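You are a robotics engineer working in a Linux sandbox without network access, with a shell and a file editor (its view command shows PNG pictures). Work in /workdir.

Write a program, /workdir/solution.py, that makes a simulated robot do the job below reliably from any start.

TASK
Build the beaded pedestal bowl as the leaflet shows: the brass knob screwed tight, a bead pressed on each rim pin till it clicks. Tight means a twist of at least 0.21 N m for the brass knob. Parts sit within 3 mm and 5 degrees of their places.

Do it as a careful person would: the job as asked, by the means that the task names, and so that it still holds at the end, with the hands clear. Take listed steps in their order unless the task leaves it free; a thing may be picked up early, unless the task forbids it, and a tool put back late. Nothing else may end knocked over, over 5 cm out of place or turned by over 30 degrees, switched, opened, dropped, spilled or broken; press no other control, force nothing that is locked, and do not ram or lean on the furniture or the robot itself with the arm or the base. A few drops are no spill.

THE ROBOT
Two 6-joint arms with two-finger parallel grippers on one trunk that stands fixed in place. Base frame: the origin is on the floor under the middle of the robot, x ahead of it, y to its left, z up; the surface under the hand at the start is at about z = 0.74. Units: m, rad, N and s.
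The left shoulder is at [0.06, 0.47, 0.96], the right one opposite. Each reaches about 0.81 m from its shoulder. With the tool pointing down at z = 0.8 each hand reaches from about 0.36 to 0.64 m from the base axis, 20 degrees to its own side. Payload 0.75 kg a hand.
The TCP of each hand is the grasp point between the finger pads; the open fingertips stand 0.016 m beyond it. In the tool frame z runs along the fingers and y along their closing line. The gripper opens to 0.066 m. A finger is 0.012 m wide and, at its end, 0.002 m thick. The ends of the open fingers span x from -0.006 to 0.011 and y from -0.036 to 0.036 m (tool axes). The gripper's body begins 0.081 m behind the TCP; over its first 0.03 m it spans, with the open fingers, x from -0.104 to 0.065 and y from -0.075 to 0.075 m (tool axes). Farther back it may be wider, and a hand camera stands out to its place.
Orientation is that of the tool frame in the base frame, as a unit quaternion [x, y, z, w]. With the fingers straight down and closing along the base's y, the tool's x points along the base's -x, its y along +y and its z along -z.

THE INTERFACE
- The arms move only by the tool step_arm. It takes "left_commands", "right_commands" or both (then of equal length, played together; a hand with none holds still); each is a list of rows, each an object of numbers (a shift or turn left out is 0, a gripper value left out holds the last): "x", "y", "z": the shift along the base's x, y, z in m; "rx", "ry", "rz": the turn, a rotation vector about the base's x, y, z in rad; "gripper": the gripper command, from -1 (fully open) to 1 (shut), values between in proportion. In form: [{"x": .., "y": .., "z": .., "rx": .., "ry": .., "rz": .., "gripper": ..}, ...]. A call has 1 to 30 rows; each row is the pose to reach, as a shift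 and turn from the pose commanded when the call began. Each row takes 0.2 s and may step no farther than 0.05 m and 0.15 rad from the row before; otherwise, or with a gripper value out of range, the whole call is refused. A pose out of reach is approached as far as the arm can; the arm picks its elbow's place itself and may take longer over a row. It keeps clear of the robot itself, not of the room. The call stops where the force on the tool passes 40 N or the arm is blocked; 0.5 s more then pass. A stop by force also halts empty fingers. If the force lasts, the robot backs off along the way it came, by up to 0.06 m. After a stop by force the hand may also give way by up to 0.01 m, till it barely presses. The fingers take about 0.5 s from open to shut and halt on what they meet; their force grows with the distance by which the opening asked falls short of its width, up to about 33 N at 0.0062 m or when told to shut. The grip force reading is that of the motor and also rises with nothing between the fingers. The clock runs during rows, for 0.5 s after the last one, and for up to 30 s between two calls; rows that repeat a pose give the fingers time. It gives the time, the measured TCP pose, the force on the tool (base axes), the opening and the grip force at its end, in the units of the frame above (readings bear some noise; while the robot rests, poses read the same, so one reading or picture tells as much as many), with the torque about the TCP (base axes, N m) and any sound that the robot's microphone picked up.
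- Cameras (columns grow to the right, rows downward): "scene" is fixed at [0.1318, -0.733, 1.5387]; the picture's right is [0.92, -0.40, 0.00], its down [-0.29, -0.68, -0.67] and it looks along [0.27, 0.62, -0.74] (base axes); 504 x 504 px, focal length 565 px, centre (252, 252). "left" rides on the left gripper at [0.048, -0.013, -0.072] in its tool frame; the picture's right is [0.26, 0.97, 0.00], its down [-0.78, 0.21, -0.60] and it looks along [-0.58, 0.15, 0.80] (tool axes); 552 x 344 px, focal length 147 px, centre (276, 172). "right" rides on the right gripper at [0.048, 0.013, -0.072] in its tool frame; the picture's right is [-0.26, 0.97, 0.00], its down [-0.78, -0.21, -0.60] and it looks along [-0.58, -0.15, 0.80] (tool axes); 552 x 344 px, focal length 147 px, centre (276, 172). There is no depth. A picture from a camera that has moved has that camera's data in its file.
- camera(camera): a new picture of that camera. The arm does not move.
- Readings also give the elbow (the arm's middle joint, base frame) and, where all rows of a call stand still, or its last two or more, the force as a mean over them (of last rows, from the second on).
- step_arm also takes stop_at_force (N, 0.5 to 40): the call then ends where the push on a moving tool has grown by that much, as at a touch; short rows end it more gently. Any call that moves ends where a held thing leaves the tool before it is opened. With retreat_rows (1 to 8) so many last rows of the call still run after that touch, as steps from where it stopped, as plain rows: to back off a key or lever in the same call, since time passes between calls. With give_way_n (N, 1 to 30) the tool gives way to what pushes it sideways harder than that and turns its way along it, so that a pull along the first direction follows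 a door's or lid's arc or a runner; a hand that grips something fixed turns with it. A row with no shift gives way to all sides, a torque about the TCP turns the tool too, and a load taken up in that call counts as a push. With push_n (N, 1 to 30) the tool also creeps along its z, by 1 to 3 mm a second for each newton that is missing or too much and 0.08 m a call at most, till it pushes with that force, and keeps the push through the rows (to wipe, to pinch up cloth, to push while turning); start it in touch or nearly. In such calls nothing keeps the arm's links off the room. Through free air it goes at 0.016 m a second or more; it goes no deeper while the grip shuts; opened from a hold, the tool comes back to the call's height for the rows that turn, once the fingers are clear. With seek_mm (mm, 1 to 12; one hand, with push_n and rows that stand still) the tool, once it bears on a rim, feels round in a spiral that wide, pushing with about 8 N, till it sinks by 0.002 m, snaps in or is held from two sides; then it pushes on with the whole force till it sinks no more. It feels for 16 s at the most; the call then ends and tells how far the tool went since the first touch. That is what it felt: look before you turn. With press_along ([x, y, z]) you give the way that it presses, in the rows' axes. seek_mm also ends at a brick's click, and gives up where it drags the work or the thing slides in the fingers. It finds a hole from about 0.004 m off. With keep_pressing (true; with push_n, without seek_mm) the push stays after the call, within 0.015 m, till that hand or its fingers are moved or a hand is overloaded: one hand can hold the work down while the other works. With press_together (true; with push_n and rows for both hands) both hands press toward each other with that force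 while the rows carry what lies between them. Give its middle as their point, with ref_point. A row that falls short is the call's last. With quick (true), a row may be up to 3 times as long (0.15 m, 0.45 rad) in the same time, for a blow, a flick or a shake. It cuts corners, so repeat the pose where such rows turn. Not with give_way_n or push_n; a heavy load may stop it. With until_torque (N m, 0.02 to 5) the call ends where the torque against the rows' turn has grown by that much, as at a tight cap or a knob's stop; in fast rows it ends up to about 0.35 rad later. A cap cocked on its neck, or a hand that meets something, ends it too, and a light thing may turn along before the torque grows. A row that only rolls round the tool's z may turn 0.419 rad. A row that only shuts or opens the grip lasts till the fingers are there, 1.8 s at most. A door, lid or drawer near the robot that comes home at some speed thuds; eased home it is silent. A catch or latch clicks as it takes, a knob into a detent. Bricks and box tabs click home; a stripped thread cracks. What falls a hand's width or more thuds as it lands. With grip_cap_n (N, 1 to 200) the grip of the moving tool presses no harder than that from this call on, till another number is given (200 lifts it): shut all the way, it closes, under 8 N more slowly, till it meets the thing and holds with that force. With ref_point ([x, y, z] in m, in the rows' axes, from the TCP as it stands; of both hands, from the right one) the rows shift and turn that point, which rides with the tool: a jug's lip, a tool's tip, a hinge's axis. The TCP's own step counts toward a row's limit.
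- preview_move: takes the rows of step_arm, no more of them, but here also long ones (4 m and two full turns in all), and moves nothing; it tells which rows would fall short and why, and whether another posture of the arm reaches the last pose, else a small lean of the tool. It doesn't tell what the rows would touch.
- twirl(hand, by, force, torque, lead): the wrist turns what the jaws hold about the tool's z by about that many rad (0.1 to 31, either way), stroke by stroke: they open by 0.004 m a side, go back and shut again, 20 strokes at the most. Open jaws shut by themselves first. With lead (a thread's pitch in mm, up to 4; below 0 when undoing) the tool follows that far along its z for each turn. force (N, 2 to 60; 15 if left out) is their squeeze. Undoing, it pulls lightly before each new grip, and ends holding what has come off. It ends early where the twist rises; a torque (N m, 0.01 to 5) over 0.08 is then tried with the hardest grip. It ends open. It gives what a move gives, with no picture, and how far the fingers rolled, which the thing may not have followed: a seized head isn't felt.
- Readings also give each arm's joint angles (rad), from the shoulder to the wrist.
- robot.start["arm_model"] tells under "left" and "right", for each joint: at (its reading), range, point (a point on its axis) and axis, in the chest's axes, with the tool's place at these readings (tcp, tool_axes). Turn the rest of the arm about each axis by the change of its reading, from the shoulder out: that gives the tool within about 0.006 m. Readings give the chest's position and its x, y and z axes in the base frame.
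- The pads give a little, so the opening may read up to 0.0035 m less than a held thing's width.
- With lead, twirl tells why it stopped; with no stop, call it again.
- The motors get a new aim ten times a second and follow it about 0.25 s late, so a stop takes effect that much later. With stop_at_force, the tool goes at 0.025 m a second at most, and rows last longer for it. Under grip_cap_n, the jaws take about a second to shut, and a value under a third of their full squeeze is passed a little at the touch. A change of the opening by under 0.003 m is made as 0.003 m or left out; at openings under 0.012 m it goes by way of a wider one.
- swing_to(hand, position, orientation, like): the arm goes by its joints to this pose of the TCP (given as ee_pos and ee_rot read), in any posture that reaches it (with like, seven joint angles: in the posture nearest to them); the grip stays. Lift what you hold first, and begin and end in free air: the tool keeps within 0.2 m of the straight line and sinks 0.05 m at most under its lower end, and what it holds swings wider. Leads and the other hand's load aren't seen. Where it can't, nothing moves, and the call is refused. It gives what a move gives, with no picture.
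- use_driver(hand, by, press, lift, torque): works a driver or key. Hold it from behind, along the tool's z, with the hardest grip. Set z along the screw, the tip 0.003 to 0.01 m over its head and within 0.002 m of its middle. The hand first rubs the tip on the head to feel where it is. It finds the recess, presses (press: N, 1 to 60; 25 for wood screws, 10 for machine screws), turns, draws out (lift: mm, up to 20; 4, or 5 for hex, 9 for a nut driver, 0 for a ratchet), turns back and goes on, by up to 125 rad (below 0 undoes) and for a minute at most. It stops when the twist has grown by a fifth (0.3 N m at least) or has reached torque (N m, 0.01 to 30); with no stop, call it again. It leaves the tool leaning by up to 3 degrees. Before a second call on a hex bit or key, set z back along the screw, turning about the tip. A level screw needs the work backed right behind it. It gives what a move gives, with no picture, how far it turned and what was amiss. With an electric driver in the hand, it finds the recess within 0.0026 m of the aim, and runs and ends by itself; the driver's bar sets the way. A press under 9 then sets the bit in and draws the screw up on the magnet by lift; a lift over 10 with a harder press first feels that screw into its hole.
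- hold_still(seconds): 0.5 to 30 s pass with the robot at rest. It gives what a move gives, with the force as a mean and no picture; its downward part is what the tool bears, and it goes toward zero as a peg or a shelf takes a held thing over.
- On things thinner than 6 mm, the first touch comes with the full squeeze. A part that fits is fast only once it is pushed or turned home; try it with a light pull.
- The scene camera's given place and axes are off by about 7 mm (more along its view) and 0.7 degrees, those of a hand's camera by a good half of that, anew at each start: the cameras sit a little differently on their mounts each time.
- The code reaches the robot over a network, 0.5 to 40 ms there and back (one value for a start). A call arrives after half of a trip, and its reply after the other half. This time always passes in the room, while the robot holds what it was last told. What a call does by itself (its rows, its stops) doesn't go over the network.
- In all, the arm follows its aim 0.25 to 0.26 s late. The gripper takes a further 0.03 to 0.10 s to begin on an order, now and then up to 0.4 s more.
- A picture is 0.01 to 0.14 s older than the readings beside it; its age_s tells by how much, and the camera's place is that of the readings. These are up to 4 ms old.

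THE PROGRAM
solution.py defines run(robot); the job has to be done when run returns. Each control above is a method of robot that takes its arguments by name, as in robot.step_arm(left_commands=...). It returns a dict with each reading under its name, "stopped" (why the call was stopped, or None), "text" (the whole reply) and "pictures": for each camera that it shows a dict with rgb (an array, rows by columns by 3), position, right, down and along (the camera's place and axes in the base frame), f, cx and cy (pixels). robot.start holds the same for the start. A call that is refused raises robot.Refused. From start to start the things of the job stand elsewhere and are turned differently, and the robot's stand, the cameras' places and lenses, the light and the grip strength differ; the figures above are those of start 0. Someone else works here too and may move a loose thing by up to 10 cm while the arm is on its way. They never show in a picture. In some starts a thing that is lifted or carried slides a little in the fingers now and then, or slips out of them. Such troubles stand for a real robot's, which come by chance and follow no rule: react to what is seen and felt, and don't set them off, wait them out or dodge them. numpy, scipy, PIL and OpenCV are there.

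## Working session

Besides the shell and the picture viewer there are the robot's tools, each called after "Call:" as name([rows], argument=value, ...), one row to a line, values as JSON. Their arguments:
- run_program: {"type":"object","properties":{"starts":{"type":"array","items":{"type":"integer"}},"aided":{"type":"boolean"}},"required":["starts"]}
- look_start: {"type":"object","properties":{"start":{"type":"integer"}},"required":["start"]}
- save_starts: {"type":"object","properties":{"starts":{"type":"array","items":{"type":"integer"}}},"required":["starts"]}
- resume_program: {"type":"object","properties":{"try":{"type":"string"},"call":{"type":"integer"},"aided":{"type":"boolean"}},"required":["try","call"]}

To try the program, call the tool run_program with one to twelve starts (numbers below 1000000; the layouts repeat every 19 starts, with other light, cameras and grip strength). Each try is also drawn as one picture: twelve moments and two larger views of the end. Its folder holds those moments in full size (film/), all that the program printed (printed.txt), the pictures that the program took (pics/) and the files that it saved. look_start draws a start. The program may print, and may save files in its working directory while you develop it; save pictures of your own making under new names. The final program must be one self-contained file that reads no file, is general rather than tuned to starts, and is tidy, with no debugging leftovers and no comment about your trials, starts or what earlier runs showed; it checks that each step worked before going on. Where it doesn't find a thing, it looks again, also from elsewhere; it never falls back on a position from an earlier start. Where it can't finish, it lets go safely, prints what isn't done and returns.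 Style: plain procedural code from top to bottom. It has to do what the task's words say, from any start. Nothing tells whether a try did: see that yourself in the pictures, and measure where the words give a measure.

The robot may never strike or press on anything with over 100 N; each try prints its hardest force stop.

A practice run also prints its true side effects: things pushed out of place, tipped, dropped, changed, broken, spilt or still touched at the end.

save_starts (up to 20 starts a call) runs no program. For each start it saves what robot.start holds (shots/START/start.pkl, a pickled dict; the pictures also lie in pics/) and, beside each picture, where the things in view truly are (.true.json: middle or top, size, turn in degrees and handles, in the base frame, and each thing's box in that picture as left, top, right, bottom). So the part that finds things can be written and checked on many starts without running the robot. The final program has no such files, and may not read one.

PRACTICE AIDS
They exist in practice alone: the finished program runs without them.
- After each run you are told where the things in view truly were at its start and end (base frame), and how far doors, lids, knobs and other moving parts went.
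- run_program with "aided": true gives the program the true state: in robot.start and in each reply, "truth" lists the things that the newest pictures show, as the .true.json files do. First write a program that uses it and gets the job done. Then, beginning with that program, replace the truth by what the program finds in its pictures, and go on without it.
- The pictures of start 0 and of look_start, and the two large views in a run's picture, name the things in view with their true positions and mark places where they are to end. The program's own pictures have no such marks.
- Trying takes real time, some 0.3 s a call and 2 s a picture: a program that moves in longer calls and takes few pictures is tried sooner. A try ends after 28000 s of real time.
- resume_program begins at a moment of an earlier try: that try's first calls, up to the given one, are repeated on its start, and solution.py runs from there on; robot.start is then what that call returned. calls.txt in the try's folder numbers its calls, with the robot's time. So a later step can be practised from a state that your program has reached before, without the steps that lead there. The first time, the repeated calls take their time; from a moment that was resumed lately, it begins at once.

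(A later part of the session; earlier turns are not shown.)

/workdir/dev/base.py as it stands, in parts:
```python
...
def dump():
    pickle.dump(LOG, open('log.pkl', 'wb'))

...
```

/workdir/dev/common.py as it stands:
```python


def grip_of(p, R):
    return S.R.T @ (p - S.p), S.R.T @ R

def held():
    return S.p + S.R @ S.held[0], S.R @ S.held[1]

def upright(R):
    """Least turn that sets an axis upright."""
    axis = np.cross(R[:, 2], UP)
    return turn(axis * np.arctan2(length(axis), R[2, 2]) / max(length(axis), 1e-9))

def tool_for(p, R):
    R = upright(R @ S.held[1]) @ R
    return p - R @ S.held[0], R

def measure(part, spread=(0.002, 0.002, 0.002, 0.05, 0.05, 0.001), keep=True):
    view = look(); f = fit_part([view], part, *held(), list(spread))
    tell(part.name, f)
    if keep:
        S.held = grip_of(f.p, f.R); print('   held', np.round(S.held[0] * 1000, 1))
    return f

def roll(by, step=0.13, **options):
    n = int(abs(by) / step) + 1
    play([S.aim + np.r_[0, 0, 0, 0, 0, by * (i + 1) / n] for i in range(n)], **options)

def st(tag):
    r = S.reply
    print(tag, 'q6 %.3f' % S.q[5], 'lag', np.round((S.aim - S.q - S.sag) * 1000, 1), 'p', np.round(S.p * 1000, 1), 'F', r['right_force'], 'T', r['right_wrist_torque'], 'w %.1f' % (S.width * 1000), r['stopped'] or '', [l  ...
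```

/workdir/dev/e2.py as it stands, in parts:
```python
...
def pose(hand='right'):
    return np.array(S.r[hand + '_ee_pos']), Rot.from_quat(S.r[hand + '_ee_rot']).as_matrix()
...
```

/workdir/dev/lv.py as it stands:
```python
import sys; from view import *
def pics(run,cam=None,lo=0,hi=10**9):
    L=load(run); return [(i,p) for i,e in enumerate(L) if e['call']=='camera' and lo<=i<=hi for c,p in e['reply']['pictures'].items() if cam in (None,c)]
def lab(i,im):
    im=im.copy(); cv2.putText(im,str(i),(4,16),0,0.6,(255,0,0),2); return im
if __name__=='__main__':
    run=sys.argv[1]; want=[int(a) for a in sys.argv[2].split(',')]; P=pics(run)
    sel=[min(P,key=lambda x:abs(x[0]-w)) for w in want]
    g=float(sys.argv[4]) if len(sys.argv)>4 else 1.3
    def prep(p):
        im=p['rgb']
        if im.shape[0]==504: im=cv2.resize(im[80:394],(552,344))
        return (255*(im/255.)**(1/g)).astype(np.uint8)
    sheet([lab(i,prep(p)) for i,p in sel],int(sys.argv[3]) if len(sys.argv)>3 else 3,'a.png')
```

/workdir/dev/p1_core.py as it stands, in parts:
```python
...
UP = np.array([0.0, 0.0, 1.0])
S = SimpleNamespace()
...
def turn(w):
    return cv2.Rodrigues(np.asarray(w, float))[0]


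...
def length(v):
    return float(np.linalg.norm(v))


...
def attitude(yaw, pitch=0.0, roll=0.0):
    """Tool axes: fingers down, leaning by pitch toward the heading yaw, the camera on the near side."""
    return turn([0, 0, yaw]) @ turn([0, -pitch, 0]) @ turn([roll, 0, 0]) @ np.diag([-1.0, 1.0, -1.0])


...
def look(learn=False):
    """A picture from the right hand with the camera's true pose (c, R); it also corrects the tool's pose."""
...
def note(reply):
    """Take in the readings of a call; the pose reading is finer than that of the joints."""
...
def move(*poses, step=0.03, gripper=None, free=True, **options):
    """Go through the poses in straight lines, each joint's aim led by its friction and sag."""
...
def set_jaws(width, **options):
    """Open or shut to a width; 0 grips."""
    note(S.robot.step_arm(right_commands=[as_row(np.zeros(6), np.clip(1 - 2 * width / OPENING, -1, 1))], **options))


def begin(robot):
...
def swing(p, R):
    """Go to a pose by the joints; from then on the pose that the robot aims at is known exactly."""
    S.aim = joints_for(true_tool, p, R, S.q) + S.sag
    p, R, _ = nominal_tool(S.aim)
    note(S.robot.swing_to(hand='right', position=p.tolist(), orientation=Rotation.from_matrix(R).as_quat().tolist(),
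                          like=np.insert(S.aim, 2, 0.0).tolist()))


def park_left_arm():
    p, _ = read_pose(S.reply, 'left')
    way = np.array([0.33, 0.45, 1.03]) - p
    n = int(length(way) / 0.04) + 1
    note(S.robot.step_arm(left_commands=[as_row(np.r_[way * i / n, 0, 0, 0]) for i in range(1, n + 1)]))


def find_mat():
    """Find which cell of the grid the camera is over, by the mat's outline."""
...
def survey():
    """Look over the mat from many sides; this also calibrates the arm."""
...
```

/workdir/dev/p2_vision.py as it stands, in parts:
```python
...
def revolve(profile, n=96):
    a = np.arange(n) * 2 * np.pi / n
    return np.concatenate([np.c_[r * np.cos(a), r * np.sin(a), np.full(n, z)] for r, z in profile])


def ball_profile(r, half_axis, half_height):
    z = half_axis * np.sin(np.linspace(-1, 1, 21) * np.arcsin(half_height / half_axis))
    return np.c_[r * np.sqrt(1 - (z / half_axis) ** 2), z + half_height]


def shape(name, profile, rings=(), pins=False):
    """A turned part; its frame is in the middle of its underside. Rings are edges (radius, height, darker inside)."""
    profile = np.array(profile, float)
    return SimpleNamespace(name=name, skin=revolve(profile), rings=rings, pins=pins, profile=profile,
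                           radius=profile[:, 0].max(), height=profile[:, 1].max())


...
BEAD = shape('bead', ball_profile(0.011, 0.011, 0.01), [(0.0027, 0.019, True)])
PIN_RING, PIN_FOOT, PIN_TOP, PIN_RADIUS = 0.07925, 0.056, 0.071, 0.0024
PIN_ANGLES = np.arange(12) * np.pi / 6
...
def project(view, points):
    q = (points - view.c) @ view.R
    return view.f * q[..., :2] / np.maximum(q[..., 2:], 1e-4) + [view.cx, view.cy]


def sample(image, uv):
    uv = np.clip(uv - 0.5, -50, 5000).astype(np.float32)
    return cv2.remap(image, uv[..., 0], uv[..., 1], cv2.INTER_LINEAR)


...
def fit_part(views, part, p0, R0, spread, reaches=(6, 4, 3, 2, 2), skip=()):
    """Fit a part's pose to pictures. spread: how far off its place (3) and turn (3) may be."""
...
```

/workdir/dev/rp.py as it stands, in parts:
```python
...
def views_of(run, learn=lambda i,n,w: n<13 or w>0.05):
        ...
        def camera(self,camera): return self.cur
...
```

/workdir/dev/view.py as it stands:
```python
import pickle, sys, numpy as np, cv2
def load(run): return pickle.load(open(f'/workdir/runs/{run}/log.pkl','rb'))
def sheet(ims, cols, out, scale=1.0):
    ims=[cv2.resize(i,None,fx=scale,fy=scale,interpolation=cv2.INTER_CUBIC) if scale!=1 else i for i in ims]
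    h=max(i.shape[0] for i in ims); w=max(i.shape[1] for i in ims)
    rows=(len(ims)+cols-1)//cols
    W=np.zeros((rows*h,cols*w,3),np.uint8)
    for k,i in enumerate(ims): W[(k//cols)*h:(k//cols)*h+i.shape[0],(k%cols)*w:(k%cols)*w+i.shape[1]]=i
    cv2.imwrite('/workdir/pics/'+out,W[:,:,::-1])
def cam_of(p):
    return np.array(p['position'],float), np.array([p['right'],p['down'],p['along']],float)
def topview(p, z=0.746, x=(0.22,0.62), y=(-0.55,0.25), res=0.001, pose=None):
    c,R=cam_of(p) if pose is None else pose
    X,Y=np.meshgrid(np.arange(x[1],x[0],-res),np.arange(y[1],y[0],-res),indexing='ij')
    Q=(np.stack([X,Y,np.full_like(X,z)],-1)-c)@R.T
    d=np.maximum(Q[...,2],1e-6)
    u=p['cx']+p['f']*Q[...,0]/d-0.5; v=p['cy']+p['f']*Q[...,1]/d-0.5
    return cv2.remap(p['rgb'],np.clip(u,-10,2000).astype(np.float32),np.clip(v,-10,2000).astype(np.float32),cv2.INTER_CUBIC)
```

Call:
run_program(starts=[6])

```text
start 6: the program ran to its end; ended at 306 s after 196 calls; force stops 2, the hardest at 54 N; side effects: pb knob is still touched; picture: runs/009_start6/film.png
truly, at the start (base frame, m): marble plinth middle [0.453, -0.147, 0.801], turned -90.0 degrees; flared foot middle [0.318, -0.022, 0.772], turned -90.0 degrees; wooden collar middle [0.303, -0.117, 0.759], turned -90.0 degrees; fluted dish middle [0.453, 0.108, 0.781], turned -90.0 degrees; brass knob middle [0.303, -0.197, 0.756], turned -90.0 degrees; rim bead middle [0.313, -0.287, 0.766], turned -90.0 degrees; rim bead middle [0.313, -0.339, 0.766], turned -90.0 degrees; rim bead middle [0.313, -0.391, 0.766], turned -90.0 degrees; rim bead middle [0.313, -0.443, 0.766], turned -90.0 degrees; rim bead middle [0.383, -0.287, 0.766], turned -90.0 degrees; rim bead middle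 [0.383, -0.339, 0.766], turned -90.0 degrees; rim bead middle [0.383, -0.391, 0.766], turned -90.0 degrees; rim bead middle [0.383, -0.443, 0.766], turned -90.0 degrees; rim bead middle [0.453, -0.287, 0.766], turned -90.0 degrees; rim bead middle [0.453, -0.339, 0.766], turned -90.0 degrees; rim bead middle [0.453, -0.391, 0.766], turned -90.0 degrees
truly, at the end (base frame, m): marble plinth middle [0.447, -0.148, 0.802], turned -119.0 degrees; flared foot middle [0.297, 0.048, 0.772], turned -88.0 degrees; wooden collar middle [0.446, -0.148, 0.777], turned -119.0 degrees; fluted dish middle [0.48, -0.076, 0.794], turned -61.0 degrees; brass knob middle [0.447, -0.147, 0.858], turned -177.0 degrees; rim bead middle [0.313, -0.286, 0.766], turned -90.0 degrees; rim bead middle [0.313, -0.338, 0.766], turned -90.0 degrees; rim bead middle [0.313, -0.39, 0.766], turned -90.0 degrees; rim bead middle [0.313, -0.442, 0.766], turned -90.0 degrees; rim bead middle [0.383, -0.286, 0.766], turned -90.0 degrees; rim bead middle [0.383, -0.338, 0.766], turned -90.0 degrees; rim bead middle [0.383, -0.39, 0.766], turned -90.0 degrees; rim bead middle [0.383, -0.442, 0.766], turned -90.0 degrees; rim bead middle [0.453, -0.286, 0.766], turned -90.0 degrees; rim bead middle [0.453, -0.338, 0.766], turned -90.0 degrees; rim bead middle [0.453, -0.39, 0.766], turned -90.0 degrees
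39.2  []
knob p [46.2 -1.9 99.4] rot [-2.  -0.8 98.9] swell 0.30 out 0.94 ring nan pins nan n 61 doubt [ 0.4  0.6  1.1 34.  32.4  1. ]
turn q6 -0.539 lag [ -2.8  10.6  -9.6  11.5   1.1 537.4] p [ 46.   -5.5 118.6] F [-8.1, -5.6, -0.1] T [0.09, -0.22, 0.03] w 26.7  []
turn q6 0.654 lag [ -5.    7.4  -3.9   2.2  -5.8 544.1] p [ 44.3  -3.3 118.6] F [-7.8, -4.6, -0.1] T [-0.02, -0.19, 0.06] w 26.7  []
turn q6 1.855 lag [  2.1   6.9  -2.5  -7.7  -0.2 543.3] p [ 46.4  -3.8 118.8] F [0.2, 0.4, -0.1] T [0.08, -0.01, 0.0] w 26.7  []
turn q6 3.056 lag [  5.5   7.1  -4.1   1.2  15.1 542.4] p [ 50.5  -4.6 118.4] F [6.0, 4.4, 0.1] T [-0.13, 0.01, 0.05] w 26.7  []
back q6 -1.721 lag [ 14.2  17.9  -2.9  15.2   7.7 519.1] p [ 54.9 -10.1 124.2] F [-0.1, -2.9, 6.7] T [0.1, -0.13, -0.02] w 39.2  []
knob p [ 48.7  -6.7 102.2] rot [-0.2 -0.2 97.7] swell -0.34 out 1.00 ring nan pins nan n 72 doubt [ 0.4  0.6  1.1 33.9 25.2  1. ]
turn q6 -0.538 lag [ 28.4  19.1  -2.7  22.4  -2.4 536.1] p [ 58.4 -18.1 124.7] F [-1.8, -7.0, 3.9] T [-0.12, -0.02, 0.05] w 0.0  []
turn q6 0.653 lag [ 30.2  16.    2.4  15.2 -13.3 545.3] p [ 57.4 -18.4 124.5] F [-7.3, -11.5, 4.7] T [0.03, -0.11, 0.06] w 0.0  []
turn q6 1.855 lag [ 34.2  18.2   3.3   6.4  -3.7 543.1] p [ 59.4 -17.3 125.9] F [-0.4, -5.6, 3.7] T [0.03, -0.14, 0.04] w 0.0  []
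turn q6 3.056 lag [ 30.3  17.5  -1.5   4.5  12.3 542.4] p [ 59.3 -14.3 124.3] F [5.0, -0.6, 5.5] T [-0.14, 0.01, 0.01] w 0.0  []
back q6 -1.723 lag [ 11.   11.7  -6.1  13.6  11.9 521.3] p [ 52.8  -9.1 120. ] F [1.4, -0.8, 2.3] T [0.18, -0.11, -0.03] w 39.7  []
knob p [53.  -7.5 96.7] rot [-0.7 -0.1 98.1] swell -0.13 out 0.52 ring nan pins nan n 34 doubt [ 0.4  0.6  1.2 41.5 35.3  1. ]
turn q6 -0.536 lag [ 25.3  12.9  -4.1  22.3  -2.2 534.1] p [ 56.8 -17.6 121.1] F [0.2, -4.2, 1.5] T [0.02, 0.09, 0.04] w 0.0  []
turn q6 0.649 lag [ 26.4  11.3   4.7  15.  -16.1 549.4] p [ 56.1 -17.2 122.8] F [0.5, -5.0, 7.1] T [-0.01, 0.16, 0.1] w 0.0  []
turn q6 1.848 lag [ 35.3  12.8   3.5   6.6  -3.7 550.4] p [ 59.5 -18.2 123.2] F [2.1, -6.1, 3.2] T [0.07, 0.03, 0.05] w 0.0  []
turn q6 3.058 lag [ 25.7  14.7  -5.9   4.8  18.9 540.3] p [ 57.8 -12.9 121.6] F [5.0, -0.3, 2.5] T [0.09, -0.04, 0.01] w 0.0  []
back q6 -1.723 lag [  4.6   9.9  -1.5  13.3  11.3 521.1] p [ 51.7  -6.1 120.3] F [2.0, -0.1, -0.3] T [0.06, -0.04, -0.07] w 39.8  []
knob p [51.1 -5.8 99.6] rot [-2.2 -5.3 98.2] swell 0.24 out 0.49 ring nan pins nan n 35 doubt [ 0.5  0.6  1.2 37.8 40.5  1. ]
CHECKPOINT snug call 196
```

```bash
cd /workdir; grep -v held runs/009_start6/printed.txt | cut -c1-200 | head -48
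```

```text
plinth p [50.2  0.3 -0.1] rot [-0. -0.  0.] swell -0.21 out 0.88 ring nan pins nan n 459 doubt [0.1 0.1 0.1 0.1 0.1 0.1]
dish p [ 50.2 255.2   0. ] rot [-0.  -0.   0.1] swell -0.08 out 0.82 ring 0.64 pins 0.80 n 431 doubt [0.1 0.1 0.1 0.1 0.1 3. ]
settled p [-85.2 125.2  56.2] miss [-0.2  0.2  0.2 -1.   3.5 -3. ] w 65.9 F [3.1, 5.4, -1.6] bend [-0.1 -0.1  0.2  0.3 -1.9  0.9]   #31
settled p [ 49.5   0.3 168.7] miss [-0.5  0.3 -1.3 -0.3  1.7  0.7] w 0.0 F [9.5, 7.1, 0.2] bend [ 0.1  0.2 -0.2  0.6  1.1  0.3]   #43
in p [ 49.    0.3 158.3]  w 0.0 F [-0.2, -0.6, 2.4] bend [ 0.1  0.2 -0.2  0.6  1.1  0.3]   #44
seat p [ 53.6   3.6 110.2] miss [  3.6   3.6  36.2  27.9 -32.5  -1.3] w 5.1 F [-0.5, -0.3, 4.6] bend [ 0.1  0.2 -0.2  0.6  1.1  0.3] stopped in row 25 (right hand): the force on the tool passed its li
settled p [-99.9  29.8  20.7] miss [ 0.1 -0.2 -0.3  2.4  3.   0.1] w 58.1 F [4.2, 6.1, -4.0] bend [-0.1 -0.1 -0.   1.6 -2.6  1.6]   #53
settled p [ 49.9  -0.6 134.3] miss [-0.1 -0.6 -0.7  0.2  5.3  2.9] w 37.8 F [3.9, 3.0, -2.1] bend [ 0.3 -0.2 -0.1 -0.3  1.3 -0.9]   #65
in p [ 51.4   0.5 129.2]  w 37.8 F [-0.2, -0.8, 8.3] bend [ 0.3 -0.2 -0.1 -0.3  1.3 -0.9]   #66
seat p [51.1 -1.2 90.1] miss [ 1.1 -1.2 -0.9  1.3 -6.1 -1.5] w 37.8 F [1.7, -0.6, 3.3] bend [ 0.3 -0.2 -0.1 -0.3  1.3 -0.9]   #68
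CHECKPOINT collar call 70
pre p [-23.7 187.9  89.1]  w 29.8 F [-0.5, 0.7, 2.4] bend [ 0.  -0.   0.1  0.  -1.4  0.1]   #72
in p [ -0.5 204.4  44.3] miss [ 0.2  0.1 -0.7 -2.3  0.3  3.2] w 29.8 F [4.7, 8.4, -1.6] bend [-0.  -0.5 -0.1  2.  -1.4 -0.3]   #76
grip p [ -0.4 204.5  44.3]  w 6.6 F [4.6, 7.8, 0.0] bend [-0.  -0.5 -0.1  2.  -1.4 -0.3]   #77
dish p [ 50.9 255.2   0.5] rot [-1.  -0.8  1. ] swell 0.22 out 0.90 ring 0.67 pins 1.00 n 37 doubt [0.5 0.4 0.4 5.3 4.3 5.7]
lift p [ -1.2 201.6  66.7]  w 6.6 F [-0.6, 0.5, -5.7] bend [ 0.1 -0.4  0.   1.1 -2.5  0.2]   #79
dish p [ 48.9 254.6  21.4] rot [-0.8 -0.6  0.6] swell 0.07 out 0.80 ring 0.61 pins 0.50 n 31 doubt [0.5 0.6 0.5 6.  4.8 5.9]
lift p [ -2.8 204.8 179. ]  w 6.6 F [2.4, 3.9, -4.4] bend [-0.1 -0.1 -0.4 -0.3 -1.6  0.1]   #81
dish p [ 46.8 258.  134.5] rot [-0.1 -0.2  1.1] swell -0.03 out 0.70 ring 0.61 pins 0.67 n 31 doubt [0.6 0.6 0.5 6.1 5.  6. ]
over p [  2.5 -53.2 179.9] miss [  1.8  -0.4   5.6  10.8 -13.4   3.9] w 6.6 F [5.3, 4.4, -2.3] bend [ 0.  -0.1 -0.7 -2.4 -3.3  0.9]   #83
dish p [ 51.1  -2.2 133.7] rot [-1.9  1.6  1.6] swell 0.04 out 1.00 ring 0.57 pins 0.67 n 34 doubt [0.6 0.4 0.6 5.3 4.9 5.4]
dish p [ 48.9   1.7 116.5] rot [ 0.2 -1.2  2.1] swell -0.09 out 0.78 ring 0.66 pins 1.00 n 37 doubt [0.5 0.5 0.4 4.1 4.2 3. ]
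near p [  0.4 -50.7 157.4] miss [-0.3  0.3 -0.6 -0.8 -0.9  5.3] w 6.6 F [1.8, 0.6, 0.2] bend [ 0.2 -0.1 -0.  -0.9 -1.   1.8]   #92
dish p [ 49.6   0.9 115. ] rot [-0.   0.   1.8] swell -0.17 out 0.67 ring 0.74 pins 1.00 n 39 doubt [0.5 0.5 0.4 4.1 4.  2.9]
down 0.094 p [  2.5 -48.1 144.3] miss [  1.8   3.    7.3  11.  -17.2   4.7] w 6.7 F [-2.9, -3.5, 10.3] bend [ 0.3  0.1  0.3  0.3 -1.8  1.3]   #94
dish p [ 55.8   7.4 109.9] rot [ 4.6 -4.7  1.4] swell 0.07 out 0.90 ring 0.50 pins 0.50 n 28 doubt [0.6 0.4 0.5 6.2 5.2 6.3]
open p [  2.7 -48.6 144.1]  w 29.8 F [1.5, 0.4, -0.6] bend [ 0.3 -0.1  0.2  0.3 -0.5  0.3]   #96
placed p [51.1 -0.8 96.2] rot [-1.7 -0.7  0.2] swell -0.09 out 0.20 ring 0.39 pins 0.00 n 26 doubt [ 0.7  0.6  0.7  6.7  8.1 48.8]
CHECKPOINT dish call 100
knob p [-99.7 -49.7  -0. ] rot [ 0. -0. -0.] swell -0.08 out 0.92 ring nan pins nan n 66 doubt [0.1 0.1 0.1 0.1 0.1 0.1]
settled p [-99.1 -50.1  22.3] miss [ 0.5 -0.4 -0.7  0.6  0.3  1.2] w 45.8 F [0.8, 0.8, 2.5] bend [-0.2 -0.2  0.   0.5 -1.3  0.4]   #109
grip p [-100.1  -50.4   21.6]  w 26.9 F [-0.2, -0.6, 2.7] bend [-0.2 -0.2  0.   0.5 -1.3  0.4]   #110
knob p [-99.1 -50.4  -0.5] rot [-0.8  0.2 -0. ] swell -0.03 out 1.00 ring nan pins nan n 37 doubt [ 0.6  0.3  1.1 43.4 45.5  1. ]
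knob p [-99.8 -51.2 187.4] rot [-1.3  0.7 -0.2] swell -0.02 out 0.97 ring nan pins nan n 37 doubt [ 0.6  0.3  1.1 43.1 45.2  1. ]
knob p [ 51.5  -0.8 125.6] rot [-0.  -0.4 -0. ] swell -0.05 out 0.97 ring nan pins nan n 36 doubt [ 0.6  0.3  1.1 41.9 45.3  1. ]
near p [ 49.3  -1.  135.9] miss [ 0.3 -0.4 -1.5  2.   1.5 -2.3] w 26.9 F [7.9, 7.1, -2.5] bend [ 0.1  0.2 -0.1 -0.9  2.   0.2]   #123
knob p [ 50.5  -0.2 113.6] rot [-0.   0.1 -0.3] swell -0.02 out 1.00 ring nan pins nan n 37 doubt [ 0.6  0.3  1.1 43.2 45.1  1. ]
CHECKPOINT knobnear call 124
down q6 -0.000 lag [  0.2  11.6  18.1  -0.5 -13.1  -1.7] p [ 50.6  -1.3 127.1] F [2.8, 2.0, 6.6] T [-0.1, 0.16, -0.05] w 26.9  []
turn q6 1.183 lag [ 1.  13.  13.3 -5.6 -4.1 15.1] p [ 50.5  -0.7 126.5] F [6.7, 5.3, 8.6] T [-0.35, 0.12, 0.07] w 26.9  []
turn q6 2.393 lag [ 0.4 19.4 -0.8 -3.8 17.2  5.1] p [ 50.9  -0.4 125.8] F [5.8, 4.3, 4.9] T [0.0, 0.37, 0.02] w 26.9  []
turn q6 3.049 lag [  0.7  19.4  -2.3  -2.4  20.8 549.1] p [ 51.4  -0.5 125.4] F [1.6, 0.9, 3.4] T [0.0, -0.2, 0.06] w 26.7  []
back q6 -1.730 lag [  0.9  10.1  -3.7   8.6  12.  528.2] p [ 50.4  -3.9 120.2] F [1.3, 2.1, -0.2] T [0.03, -0.11, 0.0] w 39.7  []
knob p [49.9  1.7 98. ] rot [-4.  -5.8 98.8] swell -0.17 out 0.72 ring nan pins nan n 46 doubt [ 0.4  0.7  1.1 37.  35.8  1. ]
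turn q6 -0.532 lag [ -0.1   9.4  -4.3  15.1   0.8 530.3] p [ 48.5  -6.1 119.3] F [-4.6, -3.5, -0.3] T [0.17, -0.12, 0.02] w 26.7  []
turn q6 0.658 lag [  0.6   6.3   0.9   2.5  -4.3 540.3] p [ 47.4  -4.5 119.2] F [-0.5, 0.2, 0.3] T [-0.21, 0.05, 0.01] w 26.7  []
turn q6 1.855 lag [  3.6   5.5   1.3  -4.    1.3 543.3] p [ 48.4  -4.  118.9] F [1.8, 2.0, -0.2] T [-0.04, 0.09, 0.02] w 26.7  []
turn q6 3.056 lag [  4.6  10.2  -7.5   1.6  17.1 542.2] p [ 50.1  -4.5 118.9] F [6.8, 4.9, 3.6] T [-0.15, 0.15, -0.02] w 26.7  []
```

```bash
cd /workdir
sed -n 1,45p runs/009_start6/calls.txt | tr '\n' ';'; cd dev; python lv.py 009_start6 11,15,17,21,25,27,29,31,35 3
```

```text
1 3.2 s step_arm;2 4.4 s swing_to;3 4.4 s camera;4 6.4 s step_arm;5 6.5 s camera;6 9.9 s step_arm;7 9.9 s camera;8 11.9 s step_arm;9 11.9 s camera;10 15.4 s step_arm;11 15.4 s camera;12 18.2 s step_arm;13 18.2 s camera;14 20.7 s step_arm;15 20.7 s camera;16 23.3 s step_arm;17 23.3 s camera;18 24.5 s step_arm;19 24.5 s camera;20 26.7 s step_arm;21 26.7 s camera;22 31.0 s step_arm;23 31.0 s camera;24 33.4 s step_arm;25 33.4 s camera;26 36.7 s step_arm;27 36.7 s camera;28 38.1 s step_arm;29 38.1 s camera;30 38.9 s step_arm;31 39.6 s step_arm;32 40.8 s step_arm;33 42.7 s step_arm;34 45.2 s step_arm;35 45.2 s camera;36 46.4 s step_arm;37 46.4 s camera;38 47.2 s step_arm;39 47.9 s step_arm;40 48.7 s step_arm;41 49.5 s step_arm;42 50.2 s step_arm;43 50.2 s camera;44 51.5 s step_arm;45 54.0 s step_arm;
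```

View /workdir/pics/a.png

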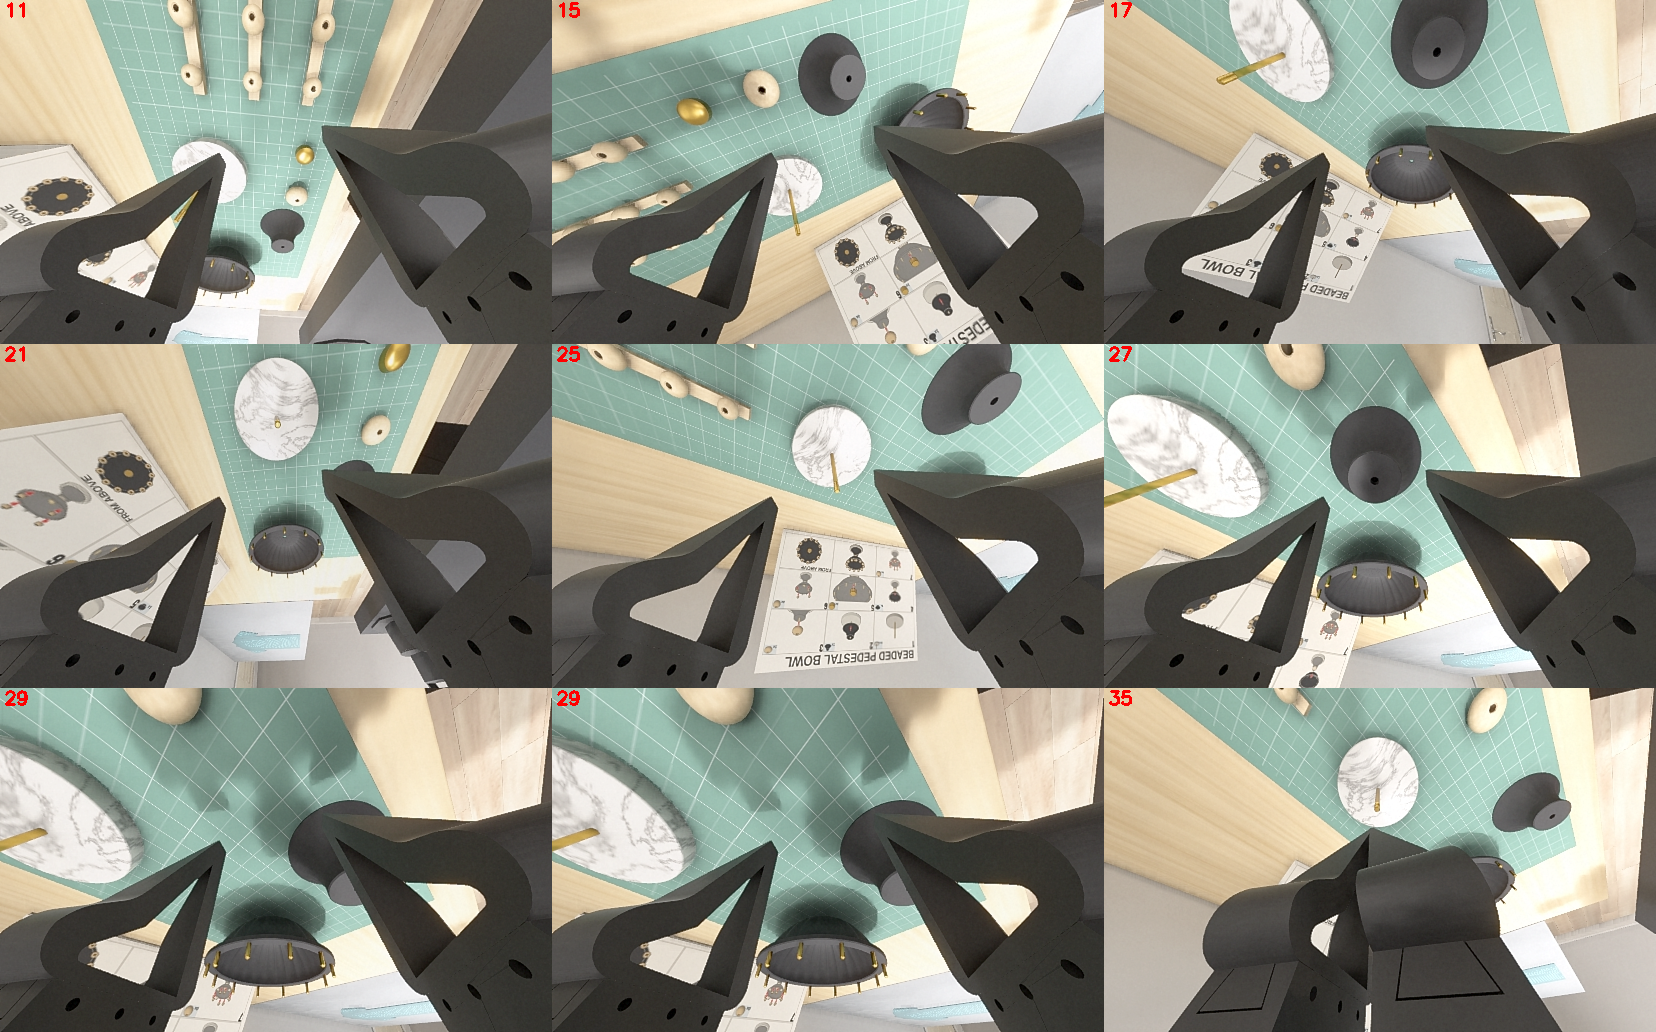

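```bash
cd /workdir
python - <<'E'
s=open('/workdir/dev/p2_vision.py').read()
a=s.index('def shape('); b=s.index('PIN_RING, PIN_FOOT')
s=s[:a]+'''def shape(name, profile, blobs, rings=(), pins=False):
    """A turned part; its frame is in the middle of its underside.

    Blobs are ellipsoids (radius, half height, height) that are like its outline; rings are edges (radius, height, darker inside).
    """
    profile = np.array(profile, float)
    return SimpleNamespace(name=name, skin=revolve(profile), blobs=blobs, rings=rings, pins=pins,
                           radius=profile[:, 0].max(), height=profile[:, 1].max())


PLINTH = shape('plinth', [(0.06, 0.001), (0.06, 0.0175)], [(0.06, 0.001, 0.0175), (0.06, 0.001, 0.001)])
FOOT = shape('foot', [(0.049, 0.0), (0.049, 0.002), (0.022, 0.052)], [(0.049, 0.001, 0.001), (0.022, 0.001, 0.052)], [(0.0037, 0.052, False)])
COLLAR = shape('collar', ball_profile(0.02, 0.0135, 0.013), [(0.02, 0.0135, 0.013)], [(0.0037, 0.0255, True)])
DISH = shape('dish', [(0.0852, 0.0522), (0.084, 0.0565)], [(0.085, 0.002, 0.054), (0.0735, 0.001, 0.056)],
             [(0.0735, 0.0558, False), (0.0035, 0.0055, False)], pins=True)
KNOB = shape('knob', [(0.014, 0.0), (0.014, 0.015), (0.012, 0.0175), (0.007, 0.0195), (0.001, 0.02)], [(0.0145, 0.0145, 0.009)])
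BEAD = shape('bead', ball_profile(0.011, 0.011, 0.01), [(0.011, 0.011, 0.01)], [(0.0027, 0.019, True)])
'''+s[b:]
s+='''

def edge_field(view):
    """The picture's edges as vectors of twice their direction, of length up to 1; the grid's lines are left out."""
    if not hasattr(view, 'edges'):
        plain = np.log(cv2.morphologyEx(view.rgb, cv2.MORPH_OPEN, np.ones((3, 3), np.uint8)).astype(np.float32) + 25)
        bright = plain.mean(2, keepdims=True)
        soft = cv2.GaussianBlur(np.concatenate([bright, 2.5 * (plain - bright)], 2), (0, 0), 1.4)
        gx, gy = cv2.Sobel(soft, -1, 1, 0) / 8, cv2.Sobel(soft, -1, 0, 1) / 8
        scale = view.clear / ((gx * gx + gy * gy).sum(2) + 0.02 ** 2)
        view.edges = np.dstack([(gx * gx - gy * gy).sum(2) * scale, 2 * (gx * gy).sum(2) * scale, view.clear])
    return view.edges


def blob_votes(view, centres, radius, half):
    """For ellipsoids at these places: how well edges follow their outlines, and what share of them is in sight."""
    size = np.float32([radius, radius, half])
    eye = (view.c - centres).astype(np.float32) / size
    far = np.linalg.norm(eye, axis=1, keepdims=True).clip(1.01)
    side = np.cross(UP.astype(np.float32), eye + np.float32(1e-5))
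    side /= np.linalg.norm(side, axis=1, keepdims=True)
    rim = np.sqrt(1 - 1 / far ** 2)
    frame = np.stack([side * rim, np.cross(eye / far, side) * rim, eye / far ** 2 - eye], 1) * size @ view.R.astype(np.float32)
    a = np.arange(24) * np.pi / 12
    x, y, z = (frame[..., i] @ np.float32([np.cos(a), np.sin(a), np.ones(24)]) for i in range(3))
    u, v = (np.float32(view.f) * w / np.maximum(z, 1e-3) for w in (x, y))
    du, dv = np.roll(u, 1, 1) - np.roll(u, -1, 1), np.roll(v, 1, 1) - np.roll(v, -1, 1)
    edge = sample(edge_field(view), np.stack([u + np.float32(view.cx), v + np.float32(view.cy)], -1))
    span = du * du + dv * dv + 1e-6
    seen = edge[..., 2] * (z > 0.03) * np.clip(np.sqrt(span) / 4, 0, 1)
    return ((edge[..., 0] * (dv * dv - du * du) - 2 * edge[..., 1] * du * dv) / span * seen).mean(1), seen.mean(1)


def likely_places(views, part, middle, half, z, most):
    """The places in a rectangle where the part's outline shows best in the pictures."""
    step = 0.003
    x, y = (np.arange(m - h, m + h + step, step) for m, h in zip(middle, half))
    places = np.stack(np.meshgrid(x, y, [z], indexing='ij'), -1).reshape(-1, 3)
    votes, seen = np.zeros(len(places)), np.zeros(len(places))
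    for view in views:
        for radius, half_height, height in part.blobs:
            for first in range(0, len(places), 20000):
                rows = slice(first, first + 20000)
                more = blob_votes(view, places[rows] + height * UP, radius, half_height)
                votes[rows], seen[rows] = votes[rows] + more[0], seen[rows] + more[1]
    score, out = votes / (seen + 0.7 * len(part.blobs)), []
    for _ in range(most):
        best = score.argmax()
        out.append((places[best], score[best]))
        score[np.linalg.norm(places - places[best], axis=1) < max(part.radius, 0.012)] = -1
    return out
'''
open('/workdir/dev/p2_vision.py','w').write(s)
E
cat > dev/a9.py <<'E'
from rp import *
import time
for run in sys.argv[1:]:
    V=views_of(run); keys=sorted(V)[1:12]; views=[V[k] for k in keys]
    for part,z,n in ((PLINTH,0,3),(FOOT,0,3),(COLLAR,0,3),(DISH,0,3),(KNOB,0,4),(BEAD,0.01,16)):
        t=time.time(); c=likely_places(views,part,(0,0),(0.21,0.42),z,n); t=time.time()-t
        print(part.name,'%.1fs'%t)
        for p,s in c:
            f=fit_part(views,part,p,np.eye(3),[0.004,0.004,0.004,1e-4,1e-4,1e-4])
            print('   ',np.round(p*1000),'%.2f'%s,'->',np.round(f.p*1000,1),'out %.2f ring %.2f n %d swell %.2f'%(f.outline,f.ring,f.count,f.swell))
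E
cd dev; python a9.py 009_start6
```

```text
plinth 2.1s
    [51.  0.  0.] 0.68 -> [50.3  0.3 -0.4] out 0.88 ring nan n 458 swell -0.16
    [ 66. 237.   0.] 0.35 -> [ 70.5 237.    0.2] out 0.28 ring nan n 76 swell -0.04
    [-99. 126.   0.] 0.31 -> [-97.7 128.7  -4.2] out 0.32 ring nan n 76 swell -0.34
foot 1.7s
    [-84. 126.   0.] 0.73 -> [-84.6 125.3  -0.3] out 1.00 ring 1.00 n 318 swell -0.18
    [ 42. 231.   0.] 0.22 -> [ 39.8 229.5  -0.1] out 0.36 ring 0.06 n 89 swell 0.09
    [117. 333.   0.] 0.22 -> [112.8 328.2  -6.7] out 0.24 ring 0.42 n 69 swell -0.38
collar 0.8s
    [-99.  30.   0.] 0.79 -> [-99.6  30.3   0.5] out 1.00 ring 0.95 n 313 swell -0.23
    [-102.  -54.    0.] 0.45 -> [-101.2  -54.9    2.8] out 0.54 ring 0.27 n 167 swell -0.88
    [ 51. -42.   0.] 0.30 -> [ 52.1 -40.9   0.4] out 0.44 ring 0.30 n 246 swell -0.29
dish 1.8s
    [ 51. 255.   0.] 0.59 -> [ 50.2 255.1   0.3] out 0.82 ring 0.63 n 426 swell -0.12
    [27. -9.  0.] 0.17 -> [27.2 -8.9 -3.1] out 0.29 ring 0.33 n 273 swell -0.02
    [210. 270.   0.] 0.16 -> [208.4 267.8  -1.8] out 0.24 ring 0.37 n 161 swell -0.31
knob 0.9s
    [-99. -51.   0.] 0.82 -> [-99.7 -49.6   0.5] out 0.93 ring nan n 266 swell -0.25
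    [  54. -303.    0.] 0.51 -> [  51.7 -299.9    3.6] out 0.56 ring nan n 171 swell -0.94
    [-96.  36.   0.] 0.49 -> [-95.8  34.2   2.8] out 0.50 ring nan n 132 swell 0.06
    [ -18. -303.    0.] 0.46 -> [ -20.7 -298.2    6.4] out 0.42 ring nan n 132 swell -0.75
bead 0.9s
    [-99. -48.  10.] 0.63 -> [-103.   -49.3    4.2] out 0.71 ring 0.14 n 213 swell -0.09
    [ -90. -297.   10.] 0.62 -> [ -89.8 -296.6    9.9] out 0.86 ring 0.98 n 225 swell -0.19
    [ -21. -297.   10.] 0.62 -> [ -19.7 -295.8   10.6] out 0.88 ring 1.00 n 365 swell -0.21
    [  51. -297.   10.] 0.53 -> [  50.2 -295.9   10.4] out 0.72 ring 1.00 n 281 swell -0.10
    [ -90. -138.   10.] 0.53 -> [ -89.7 -139.7   10.3] out 0.80 ring 0.98 n 425 swell -0.20
    [ -90. -192.   10.] 0.50 -> [ -89.7 -191.6   10.6] out 0.77 ring 0.95 n 392 swell -0.25
    [ -18. -138.   10.] 0.47 -> [ -19.7 -139.8   10.5] out 0.82 ring 1.00 n 374 swell -0.18
    [  51. -138.   10.] 0.46 -> [  49.9 -139.7   10.5] out 0.76 ring 1.00 n 419 swell -0.06
    [ -21. -192.   10.] 0.46 -> [ -19.7 -191.5   10.3] out 0.78 ring 1.00 n 430 swell -0.12
    [ -18. -246.   10.] 0.45 -> [ -19.7 -243.9   10.3] out 0.78 ring 1.00 n 358 swell -0.15
    [-93.  33.  10.] 0.43 -> [-92.4  34.6   4. ] out 0.61 ring 0.05 n 180 swell 0.45
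    [  51. -192.   10.] 0.43 -> [  50.1 -191.6   11.2] out 0.78 ring 0.93 n 411 swell -0.35
    [ -90. -246.   10.] 0.41 -> [ -89.8 -243.9   10.4] out 0.77 ring 1.00 n 233 swell -0.24
    [  51. -246.   10.] 0.41 -> [  50.1 -243.5   10.9] out 0.76 ring 0.98 n 377 swell -0.23
    [-105.   27.   10.] 0.37 -> [-106.8   26.4    6.1] out 0.44 ring 0.15 n 112 swell 0.53
    [ 3.  0. 10.] 0.31 -> [2.2 0.6 6.9] out 0.54 ring 0.01 n 232 swell 0.66
```

```bash
cd /workdir
cat > dev/e9.py <<'E'

def run(robot):
    np.set_printoptions(suppress=True, linewidth=200, precision=2)
    begin(robot); park_left_arm(); find_mat(); views = survey()
    # left camera looks at the right hand
    move((np.array([-0.03, 0.0, 0.2]), attitude(0.0))); set_jaws(0.034); look()
    target = S.origin + np.array([-0.03, 0.0, 0.30])
    Rl = attitude(-np.pi / 2, np.radians(50))
    pl = target + np.array([0, 0.2, 0.0]) - Rl @ np.array([0.048, -0.013, -0.072])
    r = robot.swing_to(hand='left', position=pl.tolist(), orientation=Rotation.from_matrix(Rl).as_quat().tolist()); note(r)
    out = []
    for yaw in range(-135, 180, 45):
        move((np.array([-0.03, 0.0, 0.2]), attitude(np.radians(yaw / 2 if not out else yaw))), (np.array([-0.03, 0.0, 0.2]), attitude(np.radians(yaw))))
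        look()
        out.append((S.p, S.R, robot.camera(camera='left')['pictures']['left'], robot.camera(camera='scene')['pictures']['scene'], S.theta.copy(), S.origin))
    _pickle.dump(out, open('hand.pkl', 'wb'))
E
cat dev/p1_core.py dev/p2_vision.py dev/common.py dev/e9.py dev/wrap.py > solution.py
```

```text
(no output)
```

Call:
run_program(starts=[6])

```text
start 6: the program ran to its end; ended at 56 s after 57 calls; force stops 0; side effects: none; picture: runs/010_start6/film.png
truly, at the start (base frame, m): marble plinth middle [0.453, -0.147, 0.801], turned -90.0 degrees; flared foot middle [0.318, -0.022, 0.772], turned -90.0 degrees; wooden collar middle [0.303, -0.117, 0.759], turned -90.0 degrees; fluted dish middle [0.453, 0.108, 0.781], turned -90.0 degrees; brass knob middle [0.303, -0.197, 0.756], turned -90.0 degrees; rim bead middle [0.313, -0.287, 0.766], turned -90.0 degrees; rim bead middle [0.313, -0.339, 0.766], turned -90.0 degrees; rim bead middle [0.313, -0.391, 0.766], turned -90.0 degrees; rim bead middle [0.313, -0.443, 0.766], turned -90.0 degrees; rim bead middle [0.383, -0.287, 0.766], turned -90.0 degrees; rim bead middle [0.383, -0.339, 0.766], turned -90.0 degrees; rim bead middle [0.383, -0.391, 0.766], turned -90.0 degrees; rim bead middle [0.383, -0.443, 0.766], turned -90.0 degrees; rim bead middle [0.453, -0.287, 0.766], turned -90.0 degrees; rim bead middle [0.453, -0.339, 0.766], turned -90.0 degrees; rim bead middle [0.453, -0.391, 0.766], turned -90.0 degrees
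truly, at the end (base frame, m): marble plinth middle [0.453, -0.147, 0.801], turned -90.0 degrees; flared foot middle [0.318, -0.022, 0.772], turned -90.0 degrees; wooden collar middle [0.303, -0.117, 0.759], turned -90.0 degrees; fluted dish middle [0.453, 0.108, 0.781], turned -90.0 degrees; brass knob middle [0.303, -0.197, 0.756], turned -90.0 degrees; rim bead middle [0.313, -0.287, 0.766], turned -90.0 degrees; rim bead middle [0.313, -0.339, 0.766], turned -90.0 degrees; rim bead middle [0.313, -0.391, 0.766], turned -90.0 degrees; rim bead middle [0.313, -0.443, 0.766], turned -90.0 degrees; rim bead middle [0.383, -0.287, 0.766], turned -90.0 degrees; rim bead middle [0.383, -0.339, 0.766], turned -90.0 degrees; rim bead middle [0.383, -0.391, 0.766], turned -90.0 degrees; rim bead middle [0.383, -0.443, 0.766], turned -90.0 degrees; rim bead middle [0.453, -0.287, 0.766], turned -90.0 degrees; rim bead middle [0.453, -0.339, 0.766], turned -90.0 degrees; rim bead middle [0.453, -0.391, 0.766], turned -90.0 degrees
```

```bash
cd /workdir/dev; cat > a10.py <<'E'
from rp import *
out=pickle.load(open('../runs/010_start6/hand.pkl','rb'))
ims=[]
for p,R,left,scene,theta,origin in out:
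    B=turn(theta[3:6]); pb=B.T@(p-theta[:3])+origin; Rb=B.T@R
    for pic in (left,):
        v=SimpleNamespace(c=np.array(pic['position']),R=np.array([pic['right'],pic['down'],pic['along']]).T,f=pic['f'],cx=pic['cx'],cy=pic['cy'])
        e=Rb.T@(v.c-pb); print(np.round(e*1000))
        h=np.array([-e[1],e[0],0]); h/=length(h)
        a,z=np.meshgrid(np.arange(-0.14,0.14,0.0007),np.arange(-0.24,0.04,0.0007))
        P=pb+(a[...,None]*h+z[...,None]*[0,0,1])@Rb.T
        im=sample(pic['rgb'],project(v,P)); im=(255*(im/255.)**0.6).astype(np.uint8)
        for g in np.arange(-0.14,0.14,0.02): im[::3,min(int((g+0.14)/0.0007),399)]=(255,0,0) if abs(g)>1e-6 else (0,0,255)
        for g in np.arange(-0.24,0.04,0.02): im[min(int((g+0.24)/0.0007),399),::3]=(255,0,0) if abs(g)>1e-6 else (0,0,255)
        cv2.putText(im,'right = %.1f,%.1f'%tuple(h[:2]),(4,16),0,0.6,(0,0,255),2)
        ims.append(im)
sheet(ims,4,'a.png')
E
python a10.py
```

```text
[ 152. -125.  -93.]
[199.  -2. -92.]
[142. 137. -93.]
[ -0. 197. -93.]
[-138.  140.  -98.]
[-198.    2.  -89.]
[-140. -139.  -94.]
```

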